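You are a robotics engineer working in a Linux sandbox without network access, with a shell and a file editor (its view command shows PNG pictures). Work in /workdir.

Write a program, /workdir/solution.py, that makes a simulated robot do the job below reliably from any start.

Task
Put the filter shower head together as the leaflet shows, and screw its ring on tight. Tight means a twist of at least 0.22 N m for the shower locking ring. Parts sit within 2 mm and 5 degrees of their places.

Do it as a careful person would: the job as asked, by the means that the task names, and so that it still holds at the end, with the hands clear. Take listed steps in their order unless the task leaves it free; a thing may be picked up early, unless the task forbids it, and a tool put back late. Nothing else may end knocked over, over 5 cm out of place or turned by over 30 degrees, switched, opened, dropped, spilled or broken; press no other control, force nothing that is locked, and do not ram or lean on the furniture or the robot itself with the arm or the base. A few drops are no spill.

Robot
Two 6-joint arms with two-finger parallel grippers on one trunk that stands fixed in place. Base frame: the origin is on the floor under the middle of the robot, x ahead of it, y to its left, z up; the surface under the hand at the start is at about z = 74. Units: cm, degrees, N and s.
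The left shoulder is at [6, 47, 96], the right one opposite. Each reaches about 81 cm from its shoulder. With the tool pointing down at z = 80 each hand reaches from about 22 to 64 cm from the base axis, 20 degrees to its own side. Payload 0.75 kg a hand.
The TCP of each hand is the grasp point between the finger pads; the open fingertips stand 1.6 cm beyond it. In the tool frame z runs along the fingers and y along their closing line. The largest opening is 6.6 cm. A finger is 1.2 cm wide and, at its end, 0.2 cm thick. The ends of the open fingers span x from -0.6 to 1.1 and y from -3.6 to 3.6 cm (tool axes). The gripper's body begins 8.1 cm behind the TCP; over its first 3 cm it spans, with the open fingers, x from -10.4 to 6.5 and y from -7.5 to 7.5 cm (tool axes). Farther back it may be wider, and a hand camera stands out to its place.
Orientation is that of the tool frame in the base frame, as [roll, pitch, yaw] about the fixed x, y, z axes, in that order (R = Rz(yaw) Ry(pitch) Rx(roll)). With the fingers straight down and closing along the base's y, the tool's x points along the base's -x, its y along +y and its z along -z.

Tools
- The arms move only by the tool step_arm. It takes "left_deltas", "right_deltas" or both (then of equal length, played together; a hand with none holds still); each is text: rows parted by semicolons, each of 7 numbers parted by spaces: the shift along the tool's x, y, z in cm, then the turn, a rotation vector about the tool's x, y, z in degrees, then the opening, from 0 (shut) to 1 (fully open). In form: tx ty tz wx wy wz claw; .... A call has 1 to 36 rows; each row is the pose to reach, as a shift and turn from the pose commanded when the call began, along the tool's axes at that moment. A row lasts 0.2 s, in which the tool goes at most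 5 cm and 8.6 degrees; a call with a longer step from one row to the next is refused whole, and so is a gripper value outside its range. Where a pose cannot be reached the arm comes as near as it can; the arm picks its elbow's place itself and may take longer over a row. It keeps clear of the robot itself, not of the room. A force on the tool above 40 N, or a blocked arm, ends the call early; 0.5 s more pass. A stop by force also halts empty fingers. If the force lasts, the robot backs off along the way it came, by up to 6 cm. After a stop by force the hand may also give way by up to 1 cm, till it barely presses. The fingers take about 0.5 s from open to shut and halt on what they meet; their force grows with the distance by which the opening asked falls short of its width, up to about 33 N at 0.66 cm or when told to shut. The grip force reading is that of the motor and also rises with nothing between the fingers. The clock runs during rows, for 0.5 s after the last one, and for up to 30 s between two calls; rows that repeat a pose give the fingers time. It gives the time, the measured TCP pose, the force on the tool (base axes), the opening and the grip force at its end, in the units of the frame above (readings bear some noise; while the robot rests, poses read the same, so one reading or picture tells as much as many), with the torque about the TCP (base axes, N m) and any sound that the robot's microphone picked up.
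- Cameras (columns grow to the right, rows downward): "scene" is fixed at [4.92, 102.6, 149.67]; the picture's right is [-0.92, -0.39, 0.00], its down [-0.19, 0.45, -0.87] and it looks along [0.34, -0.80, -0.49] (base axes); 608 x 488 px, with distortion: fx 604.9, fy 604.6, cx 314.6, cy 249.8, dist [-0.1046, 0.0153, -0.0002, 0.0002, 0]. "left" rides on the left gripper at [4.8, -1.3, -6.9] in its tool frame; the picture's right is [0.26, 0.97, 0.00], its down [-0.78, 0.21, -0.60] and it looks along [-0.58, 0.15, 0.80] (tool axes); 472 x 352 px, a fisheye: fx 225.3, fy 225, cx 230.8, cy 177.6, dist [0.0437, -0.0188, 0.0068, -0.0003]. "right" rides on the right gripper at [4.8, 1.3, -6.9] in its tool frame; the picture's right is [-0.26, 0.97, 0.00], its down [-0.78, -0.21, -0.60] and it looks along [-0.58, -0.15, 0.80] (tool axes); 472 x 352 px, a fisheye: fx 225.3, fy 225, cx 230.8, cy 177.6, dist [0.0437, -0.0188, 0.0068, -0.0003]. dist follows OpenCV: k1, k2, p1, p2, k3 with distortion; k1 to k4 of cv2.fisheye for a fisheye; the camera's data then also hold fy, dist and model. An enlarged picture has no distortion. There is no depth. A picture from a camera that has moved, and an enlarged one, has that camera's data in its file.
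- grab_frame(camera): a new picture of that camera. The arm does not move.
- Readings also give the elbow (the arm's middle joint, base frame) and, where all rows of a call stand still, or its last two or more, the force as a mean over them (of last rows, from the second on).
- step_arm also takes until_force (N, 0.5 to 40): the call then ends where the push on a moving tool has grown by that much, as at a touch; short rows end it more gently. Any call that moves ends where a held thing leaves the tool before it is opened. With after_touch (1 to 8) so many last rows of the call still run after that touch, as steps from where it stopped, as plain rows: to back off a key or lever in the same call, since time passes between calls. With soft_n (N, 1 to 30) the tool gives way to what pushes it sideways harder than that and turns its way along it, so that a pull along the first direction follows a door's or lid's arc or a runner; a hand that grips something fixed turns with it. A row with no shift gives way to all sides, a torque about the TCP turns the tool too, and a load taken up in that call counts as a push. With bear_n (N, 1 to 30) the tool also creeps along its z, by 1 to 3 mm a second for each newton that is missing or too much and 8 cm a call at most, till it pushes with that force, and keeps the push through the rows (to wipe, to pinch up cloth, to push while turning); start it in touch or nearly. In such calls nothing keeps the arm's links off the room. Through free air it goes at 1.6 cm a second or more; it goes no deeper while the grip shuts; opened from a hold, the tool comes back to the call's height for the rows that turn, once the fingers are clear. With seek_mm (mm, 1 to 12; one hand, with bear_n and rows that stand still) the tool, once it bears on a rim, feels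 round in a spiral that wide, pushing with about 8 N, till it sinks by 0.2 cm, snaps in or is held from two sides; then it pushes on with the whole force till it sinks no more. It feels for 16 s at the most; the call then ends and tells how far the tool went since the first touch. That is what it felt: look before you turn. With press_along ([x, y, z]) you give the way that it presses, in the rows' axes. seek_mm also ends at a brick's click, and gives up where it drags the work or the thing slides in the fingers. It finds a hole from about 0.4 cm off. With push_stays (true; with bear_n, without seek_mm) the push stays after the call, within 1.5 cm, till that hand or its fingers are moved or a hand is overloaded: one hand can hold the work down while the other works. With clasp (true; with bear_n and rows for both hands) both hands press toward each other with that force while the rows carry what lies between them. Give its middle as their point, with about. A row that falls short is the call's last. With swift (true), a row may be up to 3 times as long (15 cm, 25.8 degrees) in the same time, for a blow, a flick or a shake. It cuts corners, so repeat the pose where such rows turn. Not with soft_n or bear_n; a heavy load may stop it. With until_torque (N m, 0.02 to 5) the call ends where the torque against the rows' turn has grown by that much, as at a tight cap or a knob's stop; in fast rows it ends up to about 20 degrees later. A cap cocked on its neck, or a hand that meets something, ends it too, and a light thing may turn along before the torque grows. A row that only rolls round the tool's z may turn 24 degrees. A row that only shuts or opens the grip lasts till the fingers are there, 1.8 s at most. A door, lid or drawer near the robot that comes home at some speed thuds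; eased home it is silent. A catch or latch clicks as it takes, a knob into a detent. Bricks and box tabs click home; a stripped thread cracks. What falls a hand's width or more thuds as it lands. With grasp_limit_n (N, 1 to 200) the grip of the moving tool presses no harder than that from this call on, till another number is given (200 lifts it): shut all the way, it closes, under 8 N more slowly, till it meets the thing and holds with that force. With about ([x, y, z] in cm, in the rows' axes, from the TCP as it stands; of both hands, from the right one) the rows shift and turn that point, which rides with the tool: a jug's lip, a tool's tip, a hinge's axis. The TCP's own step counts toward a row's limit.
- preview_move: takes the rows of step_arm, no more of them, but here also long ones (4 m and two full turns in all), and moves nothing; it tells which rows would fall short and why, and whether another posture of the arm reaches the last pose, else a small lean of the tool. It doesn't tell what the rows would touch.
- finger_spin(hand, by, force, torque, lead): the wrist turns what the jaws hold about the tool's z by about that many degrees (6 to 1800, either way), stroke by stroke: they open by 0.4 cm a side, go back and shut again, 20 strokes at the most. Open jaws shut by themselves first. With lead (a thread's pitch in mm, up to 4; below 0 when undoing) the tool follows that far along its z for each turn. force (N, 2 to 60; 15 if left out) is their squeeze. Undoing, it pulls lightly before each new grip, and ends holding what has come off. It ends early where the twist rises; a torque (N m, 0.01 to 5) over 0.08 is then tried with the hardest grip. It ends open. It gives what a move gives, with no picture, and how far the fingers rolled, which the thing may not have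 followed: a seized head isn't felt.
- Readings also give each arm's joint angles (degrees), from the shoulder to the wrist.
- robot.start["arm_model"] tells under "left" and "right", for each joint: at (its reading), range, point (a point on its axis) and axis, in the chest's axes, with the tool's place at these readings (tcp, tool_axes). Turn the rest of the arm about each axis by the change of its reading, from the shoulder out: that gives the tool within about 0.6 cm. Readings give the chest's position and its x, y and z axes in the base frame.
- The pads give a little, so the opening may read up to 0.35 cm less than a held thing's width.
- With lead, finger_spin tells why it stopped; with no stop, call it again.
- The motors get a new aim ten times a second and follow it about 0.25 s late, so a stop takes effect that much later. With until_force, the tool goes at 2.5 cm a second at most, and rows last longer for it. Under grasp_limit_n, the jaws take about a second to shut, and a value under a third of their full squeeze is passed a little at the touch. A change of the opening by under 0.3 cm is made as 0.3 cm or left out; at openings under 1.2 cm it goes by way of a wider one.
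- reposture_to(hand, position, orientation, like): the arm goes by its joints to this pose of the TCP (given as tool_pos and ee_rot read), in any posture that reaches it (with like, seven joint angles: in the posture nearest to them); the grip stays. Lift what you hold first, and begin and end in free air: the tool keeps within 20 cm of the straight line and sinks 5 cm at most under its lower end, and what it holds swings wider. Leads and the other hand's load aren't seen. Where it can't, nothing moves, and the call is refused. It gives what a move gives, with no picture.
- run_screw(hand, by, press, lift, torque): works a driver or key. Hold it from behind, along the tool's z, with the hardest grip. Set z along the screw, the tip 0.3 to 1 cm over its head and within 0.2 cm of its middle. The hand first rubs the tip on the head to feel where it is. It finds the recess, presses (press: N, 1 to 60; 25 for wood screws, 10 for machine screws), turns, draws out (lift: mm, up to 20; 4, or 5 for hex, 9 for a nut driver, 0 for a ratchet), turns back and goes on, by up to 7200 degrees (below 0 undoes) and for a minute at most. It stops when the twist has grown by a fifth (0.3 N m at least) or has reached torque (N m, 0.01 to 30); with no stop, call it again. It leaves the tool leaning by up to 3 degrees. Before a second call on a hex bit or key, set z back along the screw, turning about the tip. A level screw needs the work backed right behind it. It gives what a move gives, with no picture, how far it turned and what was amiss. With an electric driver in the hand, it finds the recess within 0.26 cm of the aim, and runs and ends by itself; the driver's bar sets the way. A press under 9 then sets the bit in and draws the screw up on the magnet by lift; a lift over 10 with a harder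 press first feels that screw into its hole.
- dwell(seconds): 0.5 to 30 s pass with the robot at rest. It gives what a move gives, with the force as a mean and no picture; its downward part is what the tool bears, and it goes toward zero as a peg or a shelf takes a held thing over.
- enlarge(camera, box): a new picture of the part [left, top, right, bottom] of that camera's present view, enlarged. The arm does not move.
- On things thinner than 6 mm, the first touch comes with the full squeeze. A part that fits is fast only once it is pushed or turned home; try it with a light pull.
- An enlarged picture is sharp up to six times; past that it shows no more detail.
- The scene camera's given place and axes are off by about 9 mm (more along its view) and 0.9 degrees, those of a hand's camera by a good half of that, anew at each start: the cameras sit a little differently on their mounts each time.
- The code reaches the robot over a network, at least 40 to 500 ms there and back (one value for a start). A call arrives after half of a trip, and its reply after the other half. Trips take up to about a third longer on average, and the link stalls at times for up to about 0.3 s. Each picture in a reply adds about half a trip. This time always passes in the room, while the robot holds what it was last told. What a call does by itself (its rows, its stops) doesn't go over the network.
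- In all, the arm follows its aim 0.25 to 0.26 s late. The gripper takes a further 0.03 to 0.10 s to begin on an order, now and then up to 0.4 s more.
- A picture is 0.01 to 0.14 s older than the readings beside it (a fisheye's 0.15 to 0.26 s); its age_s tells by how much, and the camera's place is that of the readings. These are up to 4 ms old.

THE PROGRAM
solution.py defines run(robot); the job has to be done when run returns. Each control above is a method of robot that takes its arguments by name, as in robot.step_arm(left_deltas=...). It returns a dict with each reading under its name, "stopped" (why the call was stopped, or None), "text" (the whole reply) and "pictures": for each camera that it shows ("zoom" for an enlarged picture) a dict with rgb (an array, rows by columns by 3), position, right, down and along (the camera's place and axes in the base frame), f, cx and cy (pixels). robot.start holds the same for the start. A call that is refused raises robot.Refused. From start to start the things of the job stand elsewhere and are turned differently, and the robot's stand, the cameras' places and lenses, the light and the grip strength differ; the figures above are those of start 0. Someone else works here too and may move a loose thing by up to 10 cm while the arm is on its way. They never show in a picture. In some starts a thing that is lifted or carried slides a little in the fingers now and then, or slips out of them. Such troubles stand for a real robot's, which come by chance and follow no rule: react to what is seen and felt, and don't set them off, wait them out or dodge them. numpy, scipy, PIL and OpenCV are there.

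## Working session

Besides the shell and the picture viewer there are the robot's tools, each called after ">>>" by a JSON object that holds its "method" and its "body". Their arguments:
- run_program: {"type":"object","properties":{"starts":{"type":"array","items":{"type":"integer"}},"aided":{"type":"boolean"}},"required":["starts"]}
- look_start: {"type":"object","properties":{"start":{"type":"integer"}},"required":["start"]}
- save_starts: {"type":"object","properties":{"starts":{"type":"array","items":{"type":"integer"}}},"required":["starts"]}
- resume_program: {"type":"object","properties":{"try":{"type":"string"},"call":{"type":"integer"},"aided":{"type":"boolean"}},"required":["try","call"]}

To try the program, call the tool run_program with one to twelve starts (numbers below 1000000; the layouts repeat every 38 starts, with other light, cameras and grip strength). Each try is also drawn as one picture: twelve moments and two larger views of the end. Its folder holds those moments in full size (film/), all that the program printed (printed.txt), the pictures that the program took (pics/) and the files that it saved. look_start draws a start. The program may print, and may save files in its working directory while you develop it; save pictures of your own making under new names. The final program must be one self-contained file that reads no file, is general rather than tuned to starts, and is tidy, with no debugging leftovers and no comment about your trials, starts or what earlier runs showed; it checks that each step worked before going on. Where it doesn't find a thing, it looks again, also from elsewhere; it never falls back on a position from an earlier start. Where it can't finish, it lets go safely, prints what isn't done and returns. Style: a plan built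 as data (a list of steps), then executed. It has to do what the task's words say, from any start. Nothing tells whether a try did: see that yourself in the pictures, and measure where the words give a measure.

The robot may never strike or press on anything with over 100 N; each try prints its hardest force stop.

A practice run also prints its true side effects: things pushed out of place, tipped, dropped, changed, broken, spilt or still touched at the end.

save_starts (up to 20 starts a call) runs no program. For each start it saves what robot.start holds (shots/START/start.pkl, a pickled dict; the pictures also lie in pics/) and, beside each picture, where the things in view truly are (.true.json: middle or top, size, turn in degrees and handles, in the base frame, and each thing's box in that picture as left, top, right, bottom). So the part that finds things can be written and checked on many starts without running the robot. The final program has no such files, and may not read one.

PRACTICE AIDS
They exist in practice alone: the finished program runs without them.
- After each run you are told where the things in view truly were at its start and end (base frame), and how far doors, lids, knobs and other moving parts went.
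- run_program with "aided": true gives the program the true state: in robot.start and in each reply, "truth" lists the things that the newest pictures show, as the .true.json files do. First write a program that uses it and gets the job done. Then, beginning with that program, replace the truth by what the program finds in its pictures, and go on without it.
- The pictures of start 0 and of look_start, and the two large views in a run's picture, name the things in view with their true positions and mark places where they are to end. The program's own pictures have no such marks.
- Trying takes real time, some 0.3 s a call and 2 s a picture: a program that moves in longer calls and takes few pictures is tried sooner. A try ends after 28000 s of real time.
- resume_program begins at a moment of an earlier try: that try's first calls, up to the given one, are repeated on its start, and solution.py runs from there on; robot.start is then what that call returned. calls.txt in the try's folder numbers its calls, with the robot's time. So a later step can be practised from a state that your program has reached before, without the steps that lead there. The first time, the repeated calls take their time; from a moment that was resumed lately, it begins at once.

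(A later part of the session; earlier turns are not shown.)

```bash
cd /workdir && cat src/e_job.py
```

```text
# ----------------------------------------------------------------- the job

TRAVEL_HEIGHT, CARRY_CLEARANCE = 87.0, 5.5
STROKE = 285.0
TIGHT_TWIST, TWIST_MARGIN = 0.22, 0.28
THREAD_GAP, HOME_GAP = 1.03, 0.52
PARKING = (28, 36, 98)
FINGER_CHECKS = ((42, 19, 104), (34, 26, 100), (46, 28, 96))
STATIONS = (((30, 16, 110), (46, 0)), ((30, 14, 104), (23, 2)), ((40, 20, 104), (55, 6)),
            ((26, 24, 104), (33, 14)), ((30, 12, 108), (44, -10)))


def own_side(arm, point):
    """A point that is given for the left arm, mirrored for the right one."""
    return np.array(point) * (1, np.sign(SHOULDER[arm.side][1]), 1)


def station(arm, place, target):
    """The hand at a place, turned so that its camera overlooks a target on the table."""
    place, target = own_side(arm, place), own_side(arm, (*target, BOARD_TOP))
    return stood(pose(place) @ turn("z", -15 * np.sign(place[1])) @ FINGERS_DOWN, unit(target - place))


@dataclass
class Load:
    arm: Arm
    name: str
    in_hand: np.ndarray
    troubles: int = 0


class Job:
    def __init__(self, robot):
        self.robot = robot
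        self.arms = [Arm(robot, side) for side in ("left", "right")]
        self.left, self.right = self.arms
        self.world = World(*self.arms)
        self.stations = list(STATIONS)
        self.load = None
        self.holder = None
        self.tight = False

    # -- moving about

    def other(self, arm):
        return self.left if arm is self.right else self.right

    def fly(self, arm, target, **options):
        """Go to the target over the top of everything."""
        here, way = arm.pose, []
        if apart(here, target) > 3 or norm(step_between(here, target)[3:]) > 20:
            way = [raised(T, TRAVEL_HEIGHT - T[2, 3]) for T in (here, target) if T[2, 3] < TRAVEL_HEIGHT - 0.5]
        arm.move(*way, target, **options)

    def park(self, arm):
        parked = pose(own_side(arm, PARKING)) @ FINGERS_DOWN
        if arm is not self.holder and apart(arm.pose, parked) > 5:
            self.fly(arm, parked)

    def travel(self, arm, target, **options):
        """Like fly, with the other hand out of the way."""
        self.park(self.other(arm))
        self.fly(arm, target, **options)

    # -- looking

    def measure(self, view, name, guess, spread, depths=None):
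        """A thing's pose near a guess, and how well it fits; the part due next, if missing, may lie on the body."""
        world = self.world
        depths = depths or (range(-2, 3) if spread > 1.5 else range(-1, 2))

        def possible(T):
            edge_on = angle(T[:3, 2], view.eye - T[:3, 3]) > 68
            return world.can_lie(name, T) and not (edge_on and angle(T[:3, 2], UP) > world.lean_at(T[:3, 3]))

        if name == "body":
            shapes = [world.body_shape()]
            shapes += [world.body_shape(part) for part in world.unseated()[:1] if part in self.missing()]
            T, score = best(view.locate(shape, stood(guess), spread, depths, (), 30, possible) for shape in shapes)
            return stood(T), score
        if "body" in world.things:
            view.cover = [(world.body_shape(), world.things["body"])]
        T, score = view.locate(SHAPES[name], stood(guess), spread, depths, (15, 30), 0, possible)
        unhidden = min(len(view.outline(SHAPES[name], T)[0]) / 90, 1)
        return T, score * unhidden * view.looks_like(name, T)

    def measure_sides(self, view, name, guess, *limits):
        """Like measure, for each way up that the thing may lie; gives its name that way first."""
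        guesses = {side: raised(guess, SHAPES[name].middle - SHAPES[side].middle) for side in self.world.sides(name)}
        fits = [(side, *self.measure(view, side, T, *limits)) for side, T in guesses.items()]
        return max(fits, key=lambda fit: fit[2] + 0.04 * (fit[0] == name))

    def lose(self, name, why):
        self.world.things.pop(name, None)
        return Trouble(why)

    def inspect(self, arm, name, spread):
        """Measure a thing anew from close by."""
        world, guess = self.world, self.world.things[name]
        side, T, score = self.measure_sides(arm.view(guess[:3, 3], 3.4 + spread), name, guess, spread)
        if score < 0.35:
            raise self.lose(name, f"the {name} is not where it was")
        world.things[side] = T
        if side != name:
            raise self.lose(name, f"the {part_of(name)} lies the other way up")
        return T

    def inspect_body(self, arm):
        """Look the body over from above, cup and handle."""
        world = self.world
        self.travel(arm, world.viewpoint(arm, apply(world.things["body"], (-4, 0, 0)), 14), opening=FULL_OPENING)
        cup = self.inspect(arm, "body", 3)
        world.things["body"], score = find_handle(arm.view(apply(cup, (-6, 0, HANDLE_AXIS)), 14), cup)
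        if score < 0.25:
            raise self.lose("body", "the body's handle does not show")

    def missing(self):
        known = [*self.world.things, *self.world.seated] + ([self.load.name] if self.load else [])
        return [name for name in (*PARTS, "body") if name not in map(part_of, known)]

    def identify(self, arm, wide, spot):
        """See whether one of the missing things lies where the wide view shows a spot."""
        world, fits = self.world, []

        def above(height):
            return spot + (wide.eye - spot) * (height - spot[2]) / (wide.eye - spot)[2]

        if room_between(np.r_[above(BOARD_TOP + 1.5)[:2], 0][None], world.obstacles()) < 1:
            return
        view = arm.view(above(BOARD_TOP + 1.5), 6)
        for name in self.missing():
            guess = world.resting(name, above(world.ground(spot) - SHAPES[name].foot / 2))
            name, T, score = self.measure_sides(view, name, guess, 2.5)
            if score > 0.4 and name == "body":
                T, handle = find_handle(wide, T)
                score = (score + 0.15) * (handle > 0.3)
            fits.append((name, T, score))
        name, T, score = best(fits)
        if score > 0.4:
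            world.things[name] = T

    def look_in_cup(self, arm, name):
        """Look whether a part lies in or on the cup, and note it as seated if it is home."""
        world, cup = self.world, self.world.things["body"]
        guess = raised(cup, HANDLING[name].seat)
        for distance in (7, 10):
            self.travel(arm, world.viewpoint(arm, cup[:3, 3], distance), rest=3, opening=FULL_OPENING)
            side, T, score = self.measure_sides(arm.view(cup[:3, 3], 5), name, guess, 2, range(-4, 1))
            if score > 0.42:
                world.forget(name)
                world.things[side] = T
                if world.check_seat(side):
                    return

    # -- handling

    def choose(self, choice, arms, name):
        cost, arm, spin, tilt = choice(arms)
        if cost >= IMPOSSIBLE:
            raise self.lose(name, f"no hand can get at the {name}")
        return arm, spin, tilt

    def close_on(self, arm, name, tool):
        how = HANDLING[name]
        arm.move(backed(tool, 2.5), opening=how.approach)
        self.world.missed_grips.append((arm.side, tool))
        if norm(arm.settle(tool, 0.12, pace=0.8)) > 0.6:
            raise Trouble(f"the fingers do not get down around the {name}")
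        if not -0.45 < arm.grip(0, grasp_limit_n=how.squeeze) - how.width < 0.35:
            raise Trouble(f"the fingers missed the {name}")
        self.world.missed_grips.pop()

    def take_part(self, name):
        """Pick a part up, unless a close look shows that it is seated after all."""
        world = self.world
        arm, spin, tilt = self.choose(lambda arms: world.choose_grip(arms, name), self.arms, name)
        self.travel(arm, backed(grip_pose(name, world.things[name], spin, tilt), 8), opening=FULL_OPENING)
        T = self.inspect(arm, name, 3)
        _, spin, tilt = self.choose(lambda arms: world.choose_grip(arms, name), [arm], name)
        self.fly(arm, backed(grip_pose(name, T, spin, tilt), 3.5), rest=3)
        T = self.inspect(arm, name, 1)
        if world.check_seat(name):
            return
        if angle(T[:3, 2], UP) < 5.5 and not world.in_cup(T):
            level = BOARD_TOP - SHAPES[name].foot
            T = arm.calibrate(T, level if inside_board(world.board, T[:3, 3]) > 2 else np.nan)
        self.close_on(arm, name, grip_pose(name, T, spin, tilt))
        self.load = Load(arm, name, inv(arm.pose) @ T)
        del world.things[name]
        gripped = arm.pose
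        arm.move(raised(gripped, 2.5), pace=0.6, rest=0, free=False)
        if world.in_cup(T) and not self.cup_stays(raised(gripped, 5)):
            arm.move(gripped, pace=0.5, rest=3, free=False)
            world.things[name] = T
            self.let_go(arm)
            raise Trouble(f"the body may be coming up with the {name}")

    def cup_stays(self, tool):
        """Whether the cup shows in its place when the part that was taken from it is lifted clear."""
        cup = self.world.things["body"]
        self.load.arm.move(tool, pace=1, rest=3, free=False)
        with suppress(Trouble):
            seen, score = self.measure(self.see_load(), "body", cup, 1.5)
            return score > 0.4 and seen[2, 3] < cup[2, 3] + 0.9
        return False

    def centre(self, name):
        """Shut the fingers lightly round the cup's neck, which pushes a cocked part to where it drops in."""
        world = self.world
        arm, spin, tilt = self.choose(lambda arms: world.choose_centring(arms, name), self.arms, name)
        self.travel(arm, backed(grip_pose("neck", world.neck(name), spin, tilt), 5), rest=3, opening=FULL_OPENING)
        self.inspect(arm, name, 2)
        self.close_on(arm, "neck", grip_pose("neck", world.neck(name), spin, tilt))
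        self.let_go(arm)
        self.look_in_cup(arm, name)

    def hand_over(self, name):
        """Pass the load to the other hand, which takes it from its far side, as the thing of that name."""
        giver, taker = self.load.arm, self.other(self.load.arm)
        tool, spin = self.world.choose_meeting(giver, taker, self.load.name, name, self.load.in_hand)
        self.travel(giver, tool, rest=3)
        giver.move(tool, rest=3)
        T = giver.pose @ self.load.in_hand @ turn("x", 180)
        try:
            for distance, spread in ((9, 3), (3.5, 1)):
                for _ in range(2):
                    taker.move(backed(grip_pose(name, T, spin, 0), distance), rest=3, opening=FULL_OPENING)
                view = taker.view(T[:3, 3], 3.4 + spread)
                T, score = view.locate(SHAPES[name], T, spread, range(-spread, spread + 1), (10, 20))
                if score < 0.42:
                    raise Trouble(f"the {name} does not show in the other hand")
            self.close_on(taker, name, grip_pose(name, T, spin, 0))
            self.load = Load(taker, name, inv(taker.pose) @ T)
        finally:
            empty = self.other(self.load.arm)
            self.loosen(empty)
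            empty.move(backed(empty.pose, 3), pace=0.8, rest=0, free=False)
            empty.move(backed(empty.pose, 6), opening=FULL_OPENING)

    def take_handle(self, grip, choice):
        """Grip the body by its handle; gives the arm."""
        world = self.world
        arm, _, _ = self.choose(choice, self.arms, "body")
        self.inspect_body(arm)
        _, spin, tilt = self.choose(choice, [arm], "body")
        self.fly(arm, backed(grip_pose(grip, world.things["body"], spin, tilt), 6), rest=3)
        view = arm.view(apply(world.things["body"], HANDLING[grip].tip), 9)
        body, score = view.snap(lambda T: handle_edges(T, view.eye), world.things["body"], (24, 16, 10, 6, 6),
                                np.array([5, 5, 1e6, 1e6, 1e6, 1e6]))
        if score < 0.45:
            raise self.lose("body", "the body is not where it was")
        world.things["body"] = body
        self.close_on(arm, grip, grip_pose(grip, body, spin, tilt))
        return arm

    def see_load(self):
        """Measure how the part sits in the hand; gives the view."""
        load = self.load
        arm, shape = load.arm, SHAPES[load.name]
        expected = arm.pose @ load.in_hand

        def between_pads(T):
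            return (abs((T[:3, 3] - expected[:3, 3]) @ arm.pose[:3, :3]) < (1.1, 0.6, 1.1)).all()

        view = arm.view(apply(expected, (0, 0, -1)), 5.4)
        T, score = view.locate(shape, expected, 1.0, (-0.5, 0, 0.5), (10, 20), 0, between_pads)
        if score < 0.42:
            raise Trouble(f"the {load.name} does not show in the hand")
        view.cover.append((shape, T))
        load.in_hand = inv(arm.pose) @ T
        return view

    def loosen(self, arm):
        """Open the fingers a little, but not so that they wedge in the cup."""
        if arm.claw == 0:
            arm.grip(min(arm.opening + 1.1, FULL_OPENING))
        if arm.opening < arm.claw * FULL_OPENING - 0.15:
            arm.grip(arm.opening - 0.3)

    def let_go(self, arm):
        self.loosen(arm)
        if self.load and self.load.arm is arm:
            self.load = None
        if self.holder is arm:
            self.holder = None
        if arm.pose[2, 3] < TRAVEL_HEIGHT - 1:
            arm.move(raised(arm.pose, 3), pace=1.2, rest=0, free=False)
        arm.move(raised(arm.pose, max(TRAVEL_HEIGHT - arm.pose[2, 3], 1)), opening=FULL_OPENING)

    def put_down(self):
        """Set the load down on the board."""
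        world, load = self.world, self.load
        arm, name = load.arm, load.name
        if name == "body":
            T = world.kept_free
            self.park(self.other(arm))
            lift = T[2, 3] + CARRY_CLEARANCE - (arm.pose @ load.in_hand)[2, 3]
            arm.move(raised(arm.pose, lift), pace=0.6, free=False)
            arm.move(raised(T, CARRY_CLEARANCE) @ inv(load.in_hand), pace=1.5)
        else:
            cost, T = world.put_aside(arm, name, load.in_hand, world.free_places(name))
            if cost >= IMPOSSIBLE:
                raise Trouble(f"there is no place to set the {name} down")
            self.travel(arm, raised(T, 2.5) @ inv(load.in_hand), rest=3)
            with suppress(Trouble):
                self.see_load()
            T = pose(T[:3, 3], stood(arm.pose @ load.in_hand)[:3, :3])
        arm.move(T @ inv(load.in_hand), pace=0.5, rest=3, free=False)
        world.things[name] = T
        self.let_go(arm)

    def sight_cup(self, spread):
        """Measure the load and the cup in one picture."""
        cup, score = self.measure(self.see_load(), "body", self.world.things["body"], spread)
        if score < 0.25:
            raise self.lose("body", "the body is not where it was")
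        self.world.things["body"] = cup

    def insert(self):
        """Bring the held part to where it can be let go; tells whether that can be done as it is held."""
        world, load = self.world, self.load
        arm, name = load.arm, load.name
        entry = max([0, *world.seated.values()]) - SHAPES[name].foot - HANDLING[name].release
        for clearance, spread in ((4.2, 2.5), (2.8, 0.8), (0.3, 0)):
            cost, T = world.put_in(arm, name, load.in_hand, slack=6)
            if cost >= IMPOSSIBLE:
                return False
            tool = T @ inv(load.in_hand)
            if spread:
                self.travel(arm, raised(tool, entry + clearance), rest=3)
                self.sight_cup(spread)
        arm.settle(raised(tool, entry + clearance), 0.06, pace=0.8)
        for depth, pace in ((0.9, 0.15), (1.5, 0.2), (entry, 0.3)):
            if 0 < depth <= entry:
                target = raised(tool, entry - depth)
                if arm.move(target, pace=pace, free=False)[2] < -0.5:
                    arm.stir()
                if arm.pose[2, 3] > target[2, 3] + 0.65:
                    raise Trouble(f"the {name} does not go in")
        if name == "ring":
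            view, ring = self.see_load(), arm.pose @ load.in_hand
            if angle(ring[:3, 2], UP) > 2.5 or ring_gap(view, stood(ring)) > THREAD_GAP:
                raise Trouble("the ring has caught on the way down")
        return True

    def see_ring(self, guess, spread):
        """Measure the ring on the cup with the right camera; gives its pose and its height over the plate."""
        view = self.right.view(guess[:3, 3], 3.4 + spread)
        ring, score = view.locate(SHAPES["ring"], stood(guess), spread, range(-3, 4), (), 30)
        if score < 0.42:
            del self.world.seated["ring"]
            raise self.lose("body", "the ring does not show on the body")
        gap = ring_gap(view, stood(ring))
        self.world.seated["ring"] = HANDLING["plate"].seat + gap
        return stood(ring), gap

    def grip_ring(self, ring):
        """Close the right hand on the ring, with its wrist wound back; gives the ring's pose."""
        arm = self.right
        _, spin = cheapest((abs(arm.solve(grip_pose("ring", ring, spin, 0))[5] + STROKE / 2), spin)
                           for spin in range(0, 360, 5))
        self.fly(arm, backed(grip_pose("ring", ring, spin, 0), 4), rest=3, opening=FULL_OPENING)
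        ring = pose(self.see_ring(ring, 2)[0][:3, 3], ring[:3, :3])
        self.close_on(arm, "seated ring", grip_pose("ring", ring, spin, 0))
        return ring

    def tighten(self):
        """Wind the wrist up degree by degree; tells whether the ring comes to bear the twist."""
        arm = self.right
        arm.grip(0, grasp_limit_n=33)
        for _ in range(15):
            arm.roll(1, 2)
            if arm.torque[2] > TIGHT_TWIST + TWIST_MARGIN:
                return True
        return False

    # -- the steps; each does nothing if it is done already

    def calibrate(self):
        """Calibrate both cameras on the fingers, and both arms on the board."""
        if self.world.board is not None:
            return
        seen = []
        for arm in sorted(self.arms, key=lambda arm: abs(arm.pose[1, 3])):
            for place in FINGER_CHECKS:
                self.fly(arm, pose(own_side(arm, place)) @ FINGERS_DOWN, opening=FULL_OPENING)
                if arm.calibrate_camera():
                    break
            else:
                raise Trouble(f"the {arm.side} camera does not show the fingers clearly")
        for arm in self.arms:
            for place, target in STATIONS:
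                self.fly(arm, station(arm, place, target))
                board, score = find_board(arm.wide_view())
                if score > 0.65:
                    break
            else:
                raise Trouble("the work board is not in sight")
            seen.append(arm.calibrate(board, BOARD_TOP))
        middle = np.mean(seen, axis=0)[:2, 3]
        seen = [arm.calibrate(board, BOARD_TOP, middle) for arm, board in zip(self.arms, seen)]
        ahead = np.mean(seen, axis=0)[:2, 0]
        self.world.board = shift(*middle, BOARD_TOP) @ turn("z", np.degrees(np.arctan2(ahead[1], ahead[0])))

    def find_things(self):
        """Look for whatever is missing from one place after another; failing that, all is sought anew."""
        free = [arm for arm in self.arms[::-1] if not (self.load and self.load.arm is arm)]
        for (place, target), arm in product(self.stations, free):
            if not self.missing():
                return
            if self.load:
                self.park(self.load.arm)
            self.fly(arm, station(arm, place, target))
            wide = arm.wide_view()
            for spot in find_spots(wide, self.world.board):
                if self.missing():
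                    self.identify(arm, wide, spot)
        if "body" in self.world.things and len(self.missing()) == 1 and not self.load:
            cup = self.world.things["body"][:3, 3]
            self.look_in_cup(min(self.arms, key=lambda arm: arm.reach(cup)), self.missing()[0])
        missing = self.missing()
        if missing:
            self.stations.append(self.stations.pop(0))
            self.world.things.clear()
            self.world.fallen.update(missing)
            raise Trouble("not found: " + ", ".join(missing))

    def turn_parts_up(self):
        """Turn the parts that lie upside down over, by passing them from hand to hand."""
        for name, upturned in UPTURNED.items():
            if upturned in self.world.things:
                if self.load:
                    self.put_down()
                self.take_part(upturned)
            if self.load and self.load.name == upturned:
                self.hand_over(name)

    def lay_body(self):
        """Lay the body where the right hand can turn the ring while the left one holds the handle."""
        world = self.world
        if self.load and self.load.name == "body":
            self.put_down()
        if self.tight or world.body_lies_well():
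            world.kept_free = None
            return
        if self.load:
            self.put_down()
        cost, target = world.choose_lie()
        if cost >= IMPOSSIBLE:
            raise Trouble("the body cannot be brought within reach of both hands")
        world.kept_free = target
        for name in world.in_the_way(target):
            self.take_part(name)
            if self.load:
                self.put_down()
        arm = self.take_handle("body", lambda arms: world.choose_carry(arms, target))
        self.load = Load(arm, "body", inv(arm.pose) @ world.things["body"])
        self.put_down()
        world.kept_free = None
        self.inspect_body(arm)
        if not world.body_lies_well():
            raise Trouble("the body did not come to lie where it should")

    def fit(self, name):
        """Put a part into the cup, by way of another grip if need be."""
        grips = 0
        while name not in self.world.seated:
            load = self.load
            if not load:
                grips += 1
                if grips > 3:
                    raise Trouble(f"no grip on the {name} lets it be put in")
                self.take_part(name)
            elif load.name == name and load.troubles < 4 and self.insert():
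                self.let_go(load.arm)
                self.look_in_cup(load.arm, name)
                for _ in range(2):
                    if self.world.lies_cocked(name):
                        self.centre(name)
                if name not in self.world.seated:
                    raise Trouble(f"the {name} is not seated")
            else:
                self.put_down()

    def screw_ring(self):
        """Hold the handle with the left hand and turn the ring with the right one till it is tight."""
        world, arm = self.world, self.right
        if self.tight:
            return
        self.holder = self.take_handle("handle", lambda arms: world.choose_hold(world.things["body"]))
        ring = raised(world.things["body"], world.seated["ring"])
        for _ in range(8):
            ring = self.grip_ring(ring)
            arm.move(raised(arm.pose, -0.4), free=False)
            if arm.roll(STROKE, 35, until_torque=0.3) or arm.torque[2] > 0.4:
                if self.see_ring(ring, 1)[1] > HOME_GAP:
                    arm.roll(-60, 8)
                elif self.tighten():
                    self.tight = True
                    return
            self.let_go(arm)
        raise Trouble("the ring does not come tight")

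    def clear_hands(self):
        for arm in self.arms[::-1]:
            if arm.pose[2, 3] < TRAVEL_HEIGHT + 2:
                self.let_go(arm)
        for arm in self.arms[::-1]:
            self.park(arm)

    # -- after trouble

    def recover(self):
        """Bring both hands up, and forget a load that has left the fingers."""
        for arm in self.arms[::-1]:
            if self.load and self.load.arm is arm:
                if abs(arm.grip(0) - HANDLING[self.load.name].width) < 0.5:
                    self.load.troubles += 1
                    arm.move(raised(arm.pose, excess(TRAVEL_HEIGHT + 1 - arm.pose[2, 3])), pace=1.5)
                    continue
                self.world.things.pop(self.load.name, None)
                self.world.fallen.add(part_of(self.load.name))
            elif arm.pose[2, 3] > TRAVEL_HEIGHT + 2:
                continue
            self.let_go(arm)

    def give_up(self):
        """Set down what is held and take the hands clear, as far as that can be done."""
        for action in (self.recover, lambda: self.load and self.put_down(), self.clear_hands):
            with suppress(Trouble, self.robot.Refused):
                action()

    def left_undone(self):
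        loose = [f"the {name} is not in place" for name in self.world.unseated()]
        return loose + ["the hands may not be clear" if self.tight else "the ring is not tight"]


# ---------------------------------------------------------------- the plan

PLAN = [
    ("calibrate on the fingers and the work board", Job.calibrate),
    ("find the body and the parts", Job.find_things),
    ("turn fallen parts right side up", Job.turn_parts_up),
    ("lay the body within reach", Job.lay_body),
    ("put the strainer in", Job.fit, "strainer"),
    ("put the filter in", Job.fit, "filter"),
    ("put the seal in", Job.fit, "seal"),
    ("put the spray plate on", Job.fit, "plate"),
    ("put the locking ring on", Job.fit, "ring"),
    ("screw the ring tight", Job.screw_ring),
    ("take the hands clear", Job.clear_hands),
]
TRIES = 8


def run(robot):
    job = Job(robot)
    failures = [0] * len(PLAN)
    while max(failures) < TRIES:
        index = 0
        try:
            if any(failures):
                job.recover()
            for index, (_, action, *arguments) in enumerate(PLAN):
                action(job, *arguments)
            return
        except (Trouble, robot.Refused) as trouble:
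            failures[index] += 1
            print(f"Could not {PLAN[index][0]}: {trouble}")
    job.give_up()
    print("Not done:", "; ".join(job.left_undone()))
```

```bash
cd /workdir && cat src/a_geom.py src/b_arm.py; cat src/z_dev.py; cat mk.py ed.py dev.py
```

```text
"""Put the filter shower head together and screw its locking ring on tight.

Units are cm, degrees, N and s.  A pose is a 4x4 matrix in the base frame.
"""
from contextlib import suppress
from copy import copy
from dataclasses import dataclass
from itertools import product

import cv2
import numpy as np
from scipy.optimize import least_squares
from scipy.spatial.transform import Rotation


class Trouble(Exception):
    """A step did not work out."""


# ---------------------------------------------------------------- geometry

UP = np.array([0.0, 0.0, 1.0])
norm = np.linalg.norm
inv = np.linalg.inv


def unit(v):
    return v / norm(v, axis=-1, keepdims=True)


def pose(place=(0, 0, 0), axes=np.eye(3)):
    T = np.eye(4)
    T[:3, :3], T[:3, 3] = axes, place
    return T


def shift(x=0.0, y=0.0, z=0.0):
    return pose((x, y, z))


def turn(axis, degrees):
    i, j = {"x": (1, 2), "y": (2, 0), "z": (0, 1)}[axis]
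    T = np.eye(4)
    T[i, i] = T[j, j] = np.cos(np.radians(degrees))
    T[j, i] = np.sin(np.radians(degrees))
    T[i, j] = -T[j, i]
    return T


def twist(step):
    """The pose for a shift and a rotation vector."""
    return pose(step[:3], Rotation.from_rotvec(step[3:], degrees=True).as_matrix())


def step_between(A, B):
    """Shift and rotation vector that lead from A to B, in A's axes."""
    D = inv(A) @ B
    return np.r_[D[:3, 3], Rotation.from_matrix(D[:3, :3]).as_rotvec(degrees=True)]


def stood(T, axis=UP):
    """T turned about its origin, the short way, till its z lies along axis."""
    across = np.cross(T[:3, 2], axis)
    spin = across * angle(T[:3, 2], axis) / max(norm(across), 1e-9)
    return pose(T[:3, 3], Rotation.from_rotvec(spin, degrees=True).as_matrix() @ T[:3, :3])


def angle(a, b):
    return np.degrees(np.arccos(np.clip(unit(a) @ unit(b), -1, 1)))


def apply(T, points):
    return np.asarray(points) @ T[:3, :3].T + T[:3, 3]


def apart(A, B):
    """Level distance between two poses."""
    return norm(A[:2, 3] - B[:2, 3])


def backed(tool, by):
    return tool @ shift(z=-by)


def raised(T, by):
    return shift(z=by) @ T


def cheapest(options):
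    """Of tuples that begin with a cost, the one with the least."""
    return min(options, key=lambda option: option[0])


def best(fits):
    """Of tuples that end with a score, the one with the highest."""
    return max(fits, key=lambda fit: fit[-1])


# -------------------------------------------------------------------- arms

SHOULDER = {"left": np.array([6.0, 47.0, 96.0]), "right": np.array([6.0, -47.0, 96.0])}
UPPER_ARM, FOREARM, HAND, ELBOW_SET = 30.594, 30.0, 20.0, 11.31
FULL_OPENING = 6.6
SAG = np.array([0.03, 0.5, 0.0, 0.25, 0.0, -0.18])
PLAY = np.array([0.15, 1.1, 0.38, 0.15, 0.21, 0.18])
FINGERS_DOWN = turn("y", 180)


def forward(side, q):
    """Tool pose for base, shoulder, elbow, forearm roll, wrist pitch and spin."""
    return (shift(*SHOULDER[side]) @ turn("z", q[0]) @ turn("y", q[1] + ELBOW_SET)
            @ shift(z=UPPER_ARM) @ turn("y", q[2] - ELBOW_SET) @ shift(z=FOREARM)
            @ turn("z", q[3]) @ turn("y", q[4]) @ turn("z", q[5]) @ shift(z=HAND))


def inverse(side, T):
    wrist = T[:3, 3] - HAND * T[:3, 2] - SHOULDER[side]
    span = min(norm(wrist), UPPER_ARM + FOREARM - 1e-3)
    base = np.degrees(np.arctan2(wrist[1], wrist[0]))
    slope = np.degrees(np.arctan2(norm(wrist[:2]), wrist[2]))
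    rise, fall = (np.degrees(np.arccos((a * a + span * span - b * b) / (2 * a * span)))
                  for a, b in ((UPPER_ARM, FOREARM), (FOREARM, UPPER_ARM)))
    W = (turn("z", base) @ turn("y", slope + fall)).T[:3, :3] @ T[:3, :3]
    wrist_joints = np.arctan2(W[1, 2], W[0, 2]), np.arccos(W[2, 2]), np.arctan2(W[2, 1], -W[2, 0])
    return np.r_[base, slope - rise - ELBOW_SET, rise + fall + ELBOW_SET, np.degrees(wrist_joints)]


def camera_pose(picture):
    U, _, V = np.linalg.svd(np.array([picture[k] for k in ("right", "down", "along")]).T)
    return pose(picture["position"], U @ V)


class Arm:
    """One arm with its camera; takes and gives poses freed of the readings' errors."""

    def __init__(self, robot, side):
        self.robot, self.side = robot, side
        self.error = np.zeros(6)
        self.sightings = []
        self.play = PLAY.copy()
        self.claw = 1.0
        self.read(robot.start)
        self.way = np.zeros(6)
        self.command = self.joints - SAG
        self.lens = robot.start["pictures"][side]
        self.mount = inv(self.pose) @ camera_pose(self.lens)

    def read(self, reply):
        axes = Rotation.from_euler("xyz", reply[self.side + "_ee_rot"], degrees=True).as_matrix()
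        self.joints = inverse(self.side, pose(reply[self.side + "_tool_pos"], axes))
        self.opening = reply[self.side + "_opening"]
        self.torque = np.array(reply[self.side + "_torque"])

    def lose_command(self):
        self.way = np.zeros(6)
        self.command = self.joints

    @property
    def pose(self):
        return forward(self.side, self.joints + self.error)

    def solve(self, T):
        return inverse(self.side, T) - self.error

    def strain(self, T, roll=80):
        """Degrees by which a pose lies outside the joints' comfortable ranges."""
        q = self.solve(T)
        low, high = (-90, -40, 36, -roll, 12, -165), (90, 68, 150, roll, 122, 165)
        beyond = max(0, norm(T[:3, 3] - HAND * T[:3, 2] - SHOULDER[self.side]) - 60)
        return np.maximum(np.maximum(low - q, q - high), 0).sum() + 10 * beyond

    def reach(self, points):
        return norm(np.asarray(points)[..., :2] - SHOULDER[self.side][:2], axis=-1)

    def calibrate(self, seen, height, place=(np.nan, np.nan)):
        """Learn the joints' zero errors from a thing that is known to stand level; gives its pose anew."""
        self.sightings.append((self.joints, inv(self.pose) @ seen, np.r_[place, height]))

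        def misfit(error):
            out = [error / 2.0]
            for joints, in_tool, known in self.sightings:
                T = forward(self.side, joints + error) @ in_tool
                out += [np.degrees(T[:2, 2]) / 0.6, np.nan_to_num(T[:3, 3] - known) / 0.25]
            return np.concatenate(out)

        self.error = least_squares(misfit, self.error, loss="soft_l1", f_scale=2).x
        return self.pose @ self.sightings[-1][1]

    def path(self, targets, pace):
        """Joint readings along straight lines through the targets."""
        here, out = self.joints, []
        for target in targets:
            there = self.solve(target)
            A, B = forward(self.side, here), forward(self.side, there)
            rows = max(norm(B[:3, 3] - A[:3, 3]) / pace, abs(there[5] - here[5]) / 7.5,
                       norm(step_between(A, B)[3:]) / 7.5, 1)
            for s in np.linspace(0, 1, int(np.ceil(rows)) + 1)[1:]:
                T = forward(self.side, here + s * (there - here))
                T[:3, 3] = A[:3, 3] + s * (B[:3, 3] - A[:3, 3])
                out.append(inverse(self.side, T))
            here = there
        return out

    def send(self, commands, **options):
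        """Play joint commands as rows of step_arm."""
        poses = [forward(self.side, self.command)]
        for q in commands:
            A = poses[-1]
            step = step_between(A, forward(self.side, q))
            parts = int(max(norm(step[:3]) / 4.9, norm(step[3:]) / 8.4)) + 1
            poses += [A @ twist(step * (i + 1) / parts) for i in range(parts)]
        for first in range(0, len(poses) - 1, 36):
            rows = [np.r_[step_between(poses[first], T), self.claw] for T in poses[first + 1:first + 37]]
            text = ";".join(" ".join(f"{value:.3f}" for value in row) for row in rows)
            reply = self.robot.step_arm(**{self.side + "_deltas": text}, **options)
            self.read(reply)
            if reply["stopped"]:
                self.lose_command()
                return reply["stopped"]
        self.command = commands[-1]
        return None

    def move(self, *targets, pace=3.5, rest=2, opening=None, free=True):
        """Go through the targets, leading each joint by its friction; gives the shortfall."""
        if opening is not None:
            self.claw = opening / FULL_OPENING
        start = last = self.joints
        commands = []
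        for q in self.path(targets, pace):
            moving = abs(q - last) > 0.04
            self.way = np.where(moving, np.sign(q - last), self.way)
            last = np.where(moving, q, last)
            commands.append(last - SAG + self.way * self.play)
        stopped = self.send(commands + commands[-1:] * rest)
        if stopped:
            raise Trouble(f"the {self.side} arm was stopped: {stopped}")
        if free:
            if abs(last - start).max() < 3:
                self.play = np.clip(self.play + 0.25 * self.way * (last - self.joints), 0.8 * PLAY, 1.2 * PLAY)
            self.command = self.joints - SAG + self.way * self.play
        return targets[-1][:3, 3] - self.pose[:3, 3]

    def settle(self, target, within, **options):
        """Come to rest at the target; the light wrist joints make up the last sideways error."""
        back = UP if target[2, 2] < -0.3 else -target[:3, 2]
        axes = stood(pose(), back)[:3, :3]
        miss, push = self.move(target, rest=3, **options) @ axes, 0
        for _ in range(5):
            wrist = backed(self.pose, HAND)
            rise = -(axes @ miss) @ wrist[:3, 2] / (back @ wrist[:3, 2])
            if abs(rise) > 0.25 or norm(miss[:2]) > 0.45:
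                push -= miss[2]
                if push > 1.5 or miss[2] < -0.8:
                    break
                self.move(target, rest=3)
            elif norm(miss[:2]) > within:
                self.move(stood(wrist, unit(target[:3, 3] + rise * back - wrist[:3, 3])) @ shift(z=HAND))
            else:
                break
            miss = (target[:3, 3] - self.pose[:3, 3]) @ axes
        return miss

    def roll(self, degrees, rows, **options):
        """Turn the wrist alone; gives why it was stopped, if it was."""
        commands = [self.command + (0, 0, 0, 0, 0, a) for a in np.linspace(0, degrees, rows + 1)[1:]]
        return self.send(commands + commands[-1:], **options)

    def stir(self):
        """Take the fingertips round a small spiral by the wrist alone, keeping any push."""
        pitch = np.radians(self.joints[4])
        phases = np.linspace(0, 4 * np.pi, 17)[1:]
        sways = np.interp(phases, (0, 4 * np.pi), (0.5, 1.2)) * np.exp(1j * phases)
        commands = [self.command + (0, 0, 0, s.real / np.sin(pitch), s.imag, -s.real / np.tan(pitch)) for s in sways]
        self.send(commands + [self.command] * 2)

    def grip(self, opening, **options):
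        self.claw = opening / FULL_OPENING
        self.send([self.command] * 3, **options)
        return self.opening

    def box_around(self, point, radius):
        """The part of the fisheye picture that shows a ball around a point."""
        v = apply(inv(self.pose @ self.mount), point)
        off = np.radians(angle(v, UP))
        bend = 1 + self.lens["dist"] @ off ** np.array([2, 4, 6, 8])
        middle = self.lens["f"] * off * bend * unit(v[:2]) + (self.lens["cx"], self.lens["cy"])
        half = min(self.lens["f"] * radius / norm(v), 150)
        size = np.array(self.lens["rgb"].shape[1::-1])
        middle = np.clip(middle, half, size - half)
        return [int(c) for c in np.r_[middle - half, middle + half]]

    def look(self, box):
        picture = self.robot.enlarge(camera=self.side, box=box)["pictures"]["zoom"]
        return View(picture, self.pose @ self.mount)

    def view(self, point, radius):
        return self.look(self.box_around(point, radius)).mask_fingers(self.pose, self.opening)

    def wide_view(self):
        return self.look([50, 0, 420, 240]).mask_fingers(self.pose, self.opening)

    def calibrate_camera(self):
        """Learn from the open fingers where the camera sits; tells whether they showed well."""
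        view = self.look([110, 50, 350, 230])
        view.camera = self.mount
        tool, score = find_fingers(view, self.opening)
        if score > 0.8:
            self.mount = inv(tool) @ self.mount
        return score > 0.8



# ======== development only
import pickle, time, traceback
class Recorder:
    def __init__(s, robot):
        s._r = robot; s.Refused = robot.Refused; s.start = robot.start; s.log = []; s.notes = []; s.states = {}; s.clock = robot.start['clock']; s.out = open('trace.txt', 'w')
    def __getattr__(s, name):
        def call(**k):
            r = getattr(s._r, name)(**k)
            s.log.append((name, k, r)); s.clock = r.get('clock', s.clock)
            if r.get('stopped') or name not in ('step_arm', 'enlarge'): s.say(name, r['text'][:420].replace('\n', ' | ') if name != 'step_arm' else r['stopped'])
            return r
        return call
    def say(s, *a):
        s.out.write(f'{len(s.log) - 1:3d} {s.clock:6.1f} ' + ' '.join(str(np.round(x, 2)) if isinstance(x, (np.ndarray, float)) else str(x) for x in a) + '\n'); s.out.flush()
    def note(s, kind, **k):
        s.notes.append((len(s.log) - 1, kind, k))
    def save(s):
        pickle.dump((s.start, s.log), open('log.pkl', 'wb'))
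        pickle.dump(s.notes, open('notes.pkl', 'wb')); pickle.dump(s.states, open('states.pkl', 'wb')); s.out.close()
def truth(rec):
    th = {t['name'].split()[-1]: t for t in rec.start['truth']}
    out = {}
    for k in SHAPES:
        if k not in th: continue
        t = th[k]; s = SHAPES[k]; T = pose(t['centre']) @ shift(z=-(s.top + s.foot) / 2)
        if k == 'body': T = T @ turn('z', t['yaw']) @ shift(7.6)
        out[k] = T
    b = th['board']
    return out, shift(*b['centre'][:2], BOARD_TOP) @ turn('z', (b['yaw'] + 45) % 90 - 45)
RESUME = None
def snapshot(job):
    arms = [{k: (dict(v, rgb=np.zeros(v['rgb'].shape[:2] + (0,))) if k == 'lens' else v) for k, v in vars(a).items() if k != 'robot'} for a in job.arms]
    return pickle.dumps(dict(arms=arms, world={k: v for k, v in vars(job.world).items() if k not in ('left', 'right')},
        load=job.load and (job.load.arm.side, job.load.name, job.load.in_hand), holder=job.holder and job.holder.side,
        job={k: v for k, v in vars(job).items() if k not in ('robot', 'arms', 'left', 'right', 'world', 'load', 'holder')}))
def restore(job, blob):
    s = pickle.loads(blob); job.arms = [Arm.__new__(Arm), Arm.__new__(Arm)]; job.left, job.right = job.arms
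    for a, d in zip(job.arms, s['arms']): vars(a).update(d, robot=job.robot)
    job.world.left, job.world.right = job.arms; vars(job.world).update(s['world']); vars(job).update(s['job'])
    job.load = s['load'] and Load(getattr(job, s['load'][0]), *s['load'][1:]); job.holder = s['holder'] and getattr(job, s['holder'])
def instrument(rec):
    np.set_printoptions(suppress=True, linewidth=200)
    def wrap(cls, name, after):
        f = getattr(cls, name)
        def g(*a, **k):
            r = f(*a, **k); after(r, *a, **k); return r
        setattr(cls, name, g)
    def nm(shape): return next((k for k, v in SHAPES.items() if v.circles == shape.circles), 'stack')
    def located(r, v, shape, guess, *a, **k):
        rec.note('fit', name=nm(shape), shape=(shape.circles, shape.solids), T=r[0], q=r[1], camera=v.camera, guess=guess, free=np.packbits(v.free), cover=[((c.circles, c.solids), T) for c, T in v.cover], pic=getattr(v, 'pic', None), tool=getattr(v, 'tool', None))
        rec.say('   fit', nm(shape), float(r[1]), r[0][:3, 3], np.degrees(r[0][:2, 2]).round(1), 'moved', r[0][:3, 3] - guess[:3, 3])
    wrap(View, 'locate', located)
    def looked(v, arm, box):
        v.pic = len(rec.log) - 1; v.tool = arm.pose; rec.note('look', side=arm.side, joints=arm.joints, error=arm.error, mount=arm.mount, opening=arm.opening)
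    wrap(Arm, 'look', looked)
    wrap(Arm, 'move', lambda r, arm, *t, **k: rec.say('      move', arm.side[0], t[-1][:3, 3].round(1), 'miss', r, 'q', arm.joints.round(0), '' if k.get('free', True) else rec.log[-1][2][arm.side + '_contact_force']))
    wrap(Arm, 'grip', lambda r, arm, o, **k: rec.say('   grip', arm.side, float(o), '->', r, rec.log[-1][2][arm.side + '_grip_force']))
    wrap(Arm, 'calibrate', lambda r, arm, *a: rec.say('   calib', arm.side, arm.error, r[:3, 3], np.degrees(r[:2, 2]).round(1)))
    wrap(Job, 'see_load', lambda r, job: rec.say('   held', job.load.name, job.load.in_hand[:3, 3], np.degrees(job.load.in_hand[:2, 2]).round(1)))
    wrap(Arm, 'calibrate_camera', lambda r, arm: rec.say('mount', arm.side, r, arm.mount[:3, 3]))
    wrap(Job, 'choose', lambda r, job, c, arms, name: rec.say('choose', name, r[0].side, r[1:]))
    wrap(World, 'choose_lie', lambda r, w: rec.say('LIE', float(r[0]), r[1][:3, 3], float(np.degrees(np.arctan2(r[1][1, 0], r[1][0, 0]))), w.in_the_way(r[1])))
    wrap(Job, 'look_in_cup', lambda r, job, arm, name: (rec.say('SEAT', name, name in job.world.seated), told(rec)))
    wrap(Job, 'put_down', lambda r, job: rec.say('PUTDOWN'))
    wrap(Job, 'find_things', lambda r, job: rec.say('FOUND', {k: T[:3, 3].round(1).tolist() for k, T in job.world.things.items()}))
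    def gw(name, after):
        f = globals()[name]
        def g(*a, **k):
            r = f(*a, **k); after(r, *a, **k); return r
        globals()[name] = g
    gw('find_handle', lambda r, v, cup: (rec.say('   handle', float(r[1]), float(np.degrees(np.arctan2(r[0][1, 0], r[0][0, 0])))), rec.note('handle', pic=v.pic, camera=v.camera, T=r[0], q=r[1], free=np.packbits(v.free), cover=[])))
    gw('ring_gap', lambda r, v, ring: rec.say('   GAP', float(r), told(rec, 'ring')))
    gw('find_board', lambda r, v: rec.say('   board', float(r[1]), r[0][:3, 3], np.degrees(r[0][:2, 2]).round(1)))
    gw('find_spots', lambda r, v, b: rec.note('spots', pic=v.pic, camera=v.camera, board=b, spots=r, free=np.packbits(v.free), cover=[]))
    f0 = View.snap
    def snap(v, e, T, reaches, *a):
        r = f0(v, e, T, reaches, *a)
        if reaches[0] == 24: rec.say('   hsnap', float(r[1]), r[0][:3, 3] - T[:3, 3])
        return r
    View.snap = snap
    J = []
    def born(r, job, robot):
        J.append(job)
        if RESUME: restore(job, RESUME)
    wrap(Job, '__init__', born)
    def staged(title, action):
        def g(job, *a):
            n = len(rec.log); rec.states.setdefault(n, snapshot(job)); r = action(job, *a)
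            if len(rec.log) > n: rec.say('DONE', title, 'from call', n)
            return r
        return g
    PLAN[:] = [(t, staged(t, f), *a) for t, f, *a in PLAN]
    def sighted(r, job, spread):
        r = inv(job.world.things['body']) @ job.load.arm.pose @ job.load.in_hand
        rec.say('ALIGN', job.load.name, r[:3, 3], float(angle(r[:3, 2], UP)), told(rec, job.load.name))
    wrap(Job, 'sight_cup', sighted)
    wrap(Arm, 'stir', lambda r, arm: rec.say('STIR', arm.pose[:3, 3]))
    wrap(Job, 'see_ring', lambda r, job, *a: rec.say('RING', r[0][:3, 3], float(r[1]), 'in hand', (inv(job.right.pose) @ r[0])[:3, 3], told(rec, 'ring')))
    wrap(Arm, 'roll', lambda r, arm, d, *a, **k: rec.say('ROLL', d, r, arm.joints[5].round(1), arm.torque, arm.opening, rec.log[-1][2]['right_contact_force']))
    def gripped(r, arm, o, **k):
        job = J[0]
        if o > 0 and job.load and job.load.arm is arm and job.world.in_cup(arm.pose @ job.load.in_hand) and 'truth' in rec.start:
            arm.view(job.world.things['body'][:3, 3], 5); rec.say('OPENED', told(rec, job.load.name))
    wrap(Arm, 'grip', gripped)
    def settled(r, arm, *a, **k):
        job = J[0]
        if job.load and job.load.arm is arm and 'truth' in rec.start:
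            keep = job.load.in_hand, job.world.things['body']; rec.say('LOW', r)
            try: job.sight_cup(0.5)
            except Trouble: pass
            job.load.in_hand, job.world.things['body'] = keep
    wrap(Arm, 'settle', settled)
    def tr(s, why): Exception.__init__(s, why); rec.say('TROUBLE', why)
    Trouble.__init__ = tr
def told(rec, only=None):
    for n, k, r in rec.log[::-1]:
        if r.get('pictures') and r.get('truth'):
            s = ' '.join('%s%s/%s/%s/%s' % (t['name'].split()[-1][:2], t['centre'][:2], t['tilt'], t['foot_top_z'][1], int(t['yaw'])) for t in r['truth'] if t['name'].split()[-1] in ((only.split()[-1], 'body') if only else SHAPES))
            return s if only else rec.say('TRUTH', s)
_run = run
def run(robot):
    if RESUME and 'pictures' in robot.start:
        for d, side in zip(pickle.loads(RESUME)['arms'], ('left', 'right')): robot.start['pictures'].setdefault(side, d['lens'])
    rec = Recorder(robot); instrument(rec)
    try: _run(rec)
    except Exception: print(traceback.format_exc()[-700:])
    rec.save()
"""mk.py [run call [extra.py]] : dev build, optionally resuming from a saved state"""
import sys,glob,pickle,base64,zlib
s=''.join(open(f).read() for f in sorted(glob.glob('src/[a-z]_*.py')))
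if len(sys.argv)>2:
    b=pickle.load(open(f'runs/{sys.argv[1]}/states.pkl','rb'))[int(sys.argv[2])]
    s+=f"\nimport base64,zlib\nRESUME = zlib.decompress(base64.b64decode({base64.b64encode(zlib.compress(b))!r}))\n"
    for f in sys.argv[3:]: s+=open(f).read()
open('solution.py','w').write(s)
def sub(f,a,b):
    s=open(f).read(); assert s.count(a)==1,(f,a,s.count(a)); open(f,'w').write(s.replace(a,b))
def between(f,a,b,new):
    s=open(f).read(); i=s.index(a); j=s.index(b,i); open(f,'w').write(s[:i]+new+s[j:])
A,B,C,D,E,Z=['/workdir/src/'+x for x in ('a_geom.py','b_arm.py','c_vision.py','d_plan.py','e_job.py','z_dev.py')]
import glob,pickle
for _f in sorted(glob.glob('/workdir/src/[a-y]_*.py')): exec(open(_f).read())
from data import load,sheet
np.set_printoptions(suppress=True,linewidth=170,precision=2)
def notes(d): return pickle.load(open(d+'/notes.pkl','rb'))
def draw(v,shape,T,size=360,crop=3.8,im=None):
    P,_=v.outline(shape,T,60); c=v.pixels(T[:3,3]); h=crop*v.f/((T[:3,3]-v.eye)@v.camera[:3,2]); k=size/2/h
    M=np.array([[k,0,size/2-k*c[0]],[0,k,size/2-k*c[1]]])
    im=cv2.warpAffine(v.rgb,M,(size,size),flags=cv2.INTER_CUBIC)
    fr=cv2.warpAffine(v.free,M,(size,size)); im[fr==0]=im[fr==0]//2+np.uint8([0,0,70])
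    for u in v.pixels(P)*k+M[:,2]: cv2.circle(im,(int(u[0]*16),int(u[1]*16)),13,(255,0,255),-1,cv2.LINE_AA,4)
    return im
def true_world(s):
    import json
    st=pickle.load(open(f'/workdir/shots/{s}/start.pkl','rb')); th={}
    for f in glob.glob(f'/workdir/shots/{s}/pics/*.true.json'):
        for t in json.load(open(f))['things']: th[t['name'].split()[-1]]=t
    R=type('R',(),{'start':st}); arms=[Arm(R,'left'),Arm(R,'right')]; w=World(*arms)
    for k,sh in list(SHAPES.items())[:6]:
        t=th[k]; T=pose(t['centre'])@shift(z=-(sh.top+sh.foot)/2)
        if k=='body': T=T@turn('z',t['yaw'])@shift(7.6)
        w.things[k]=T
    b=th['board']; w.board=shift(*b['centre'][:2],BOARD_TOP)@turn('z',(b['yaw']+45)%90-45)
    for k in list(SHAPES)[:6]:
        if th[k]['tilt']>3:
            l=apply(inv(w.board),w.things[k][:3,3])[:2]; i=np.argmin(BOARD_HALF-abs(l)); d=w.board[:3,i]*np.sign(l[i]); t=np.radians(th[k]['tilt'])
            w.things[k]=stood(w.things[k],UP*np.cos(t)+d*np.sin(t))
    return w,arms,th
def view_of(log,k):
    v=View(log[k['pic']][2]['pictures']['zoom'],k['camera']); v.free=np.unpackbits(k['free']).reshape(v.free.shape); v.cover=[(Shape(*c),T) for c,T in k['cover']]; return v
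```

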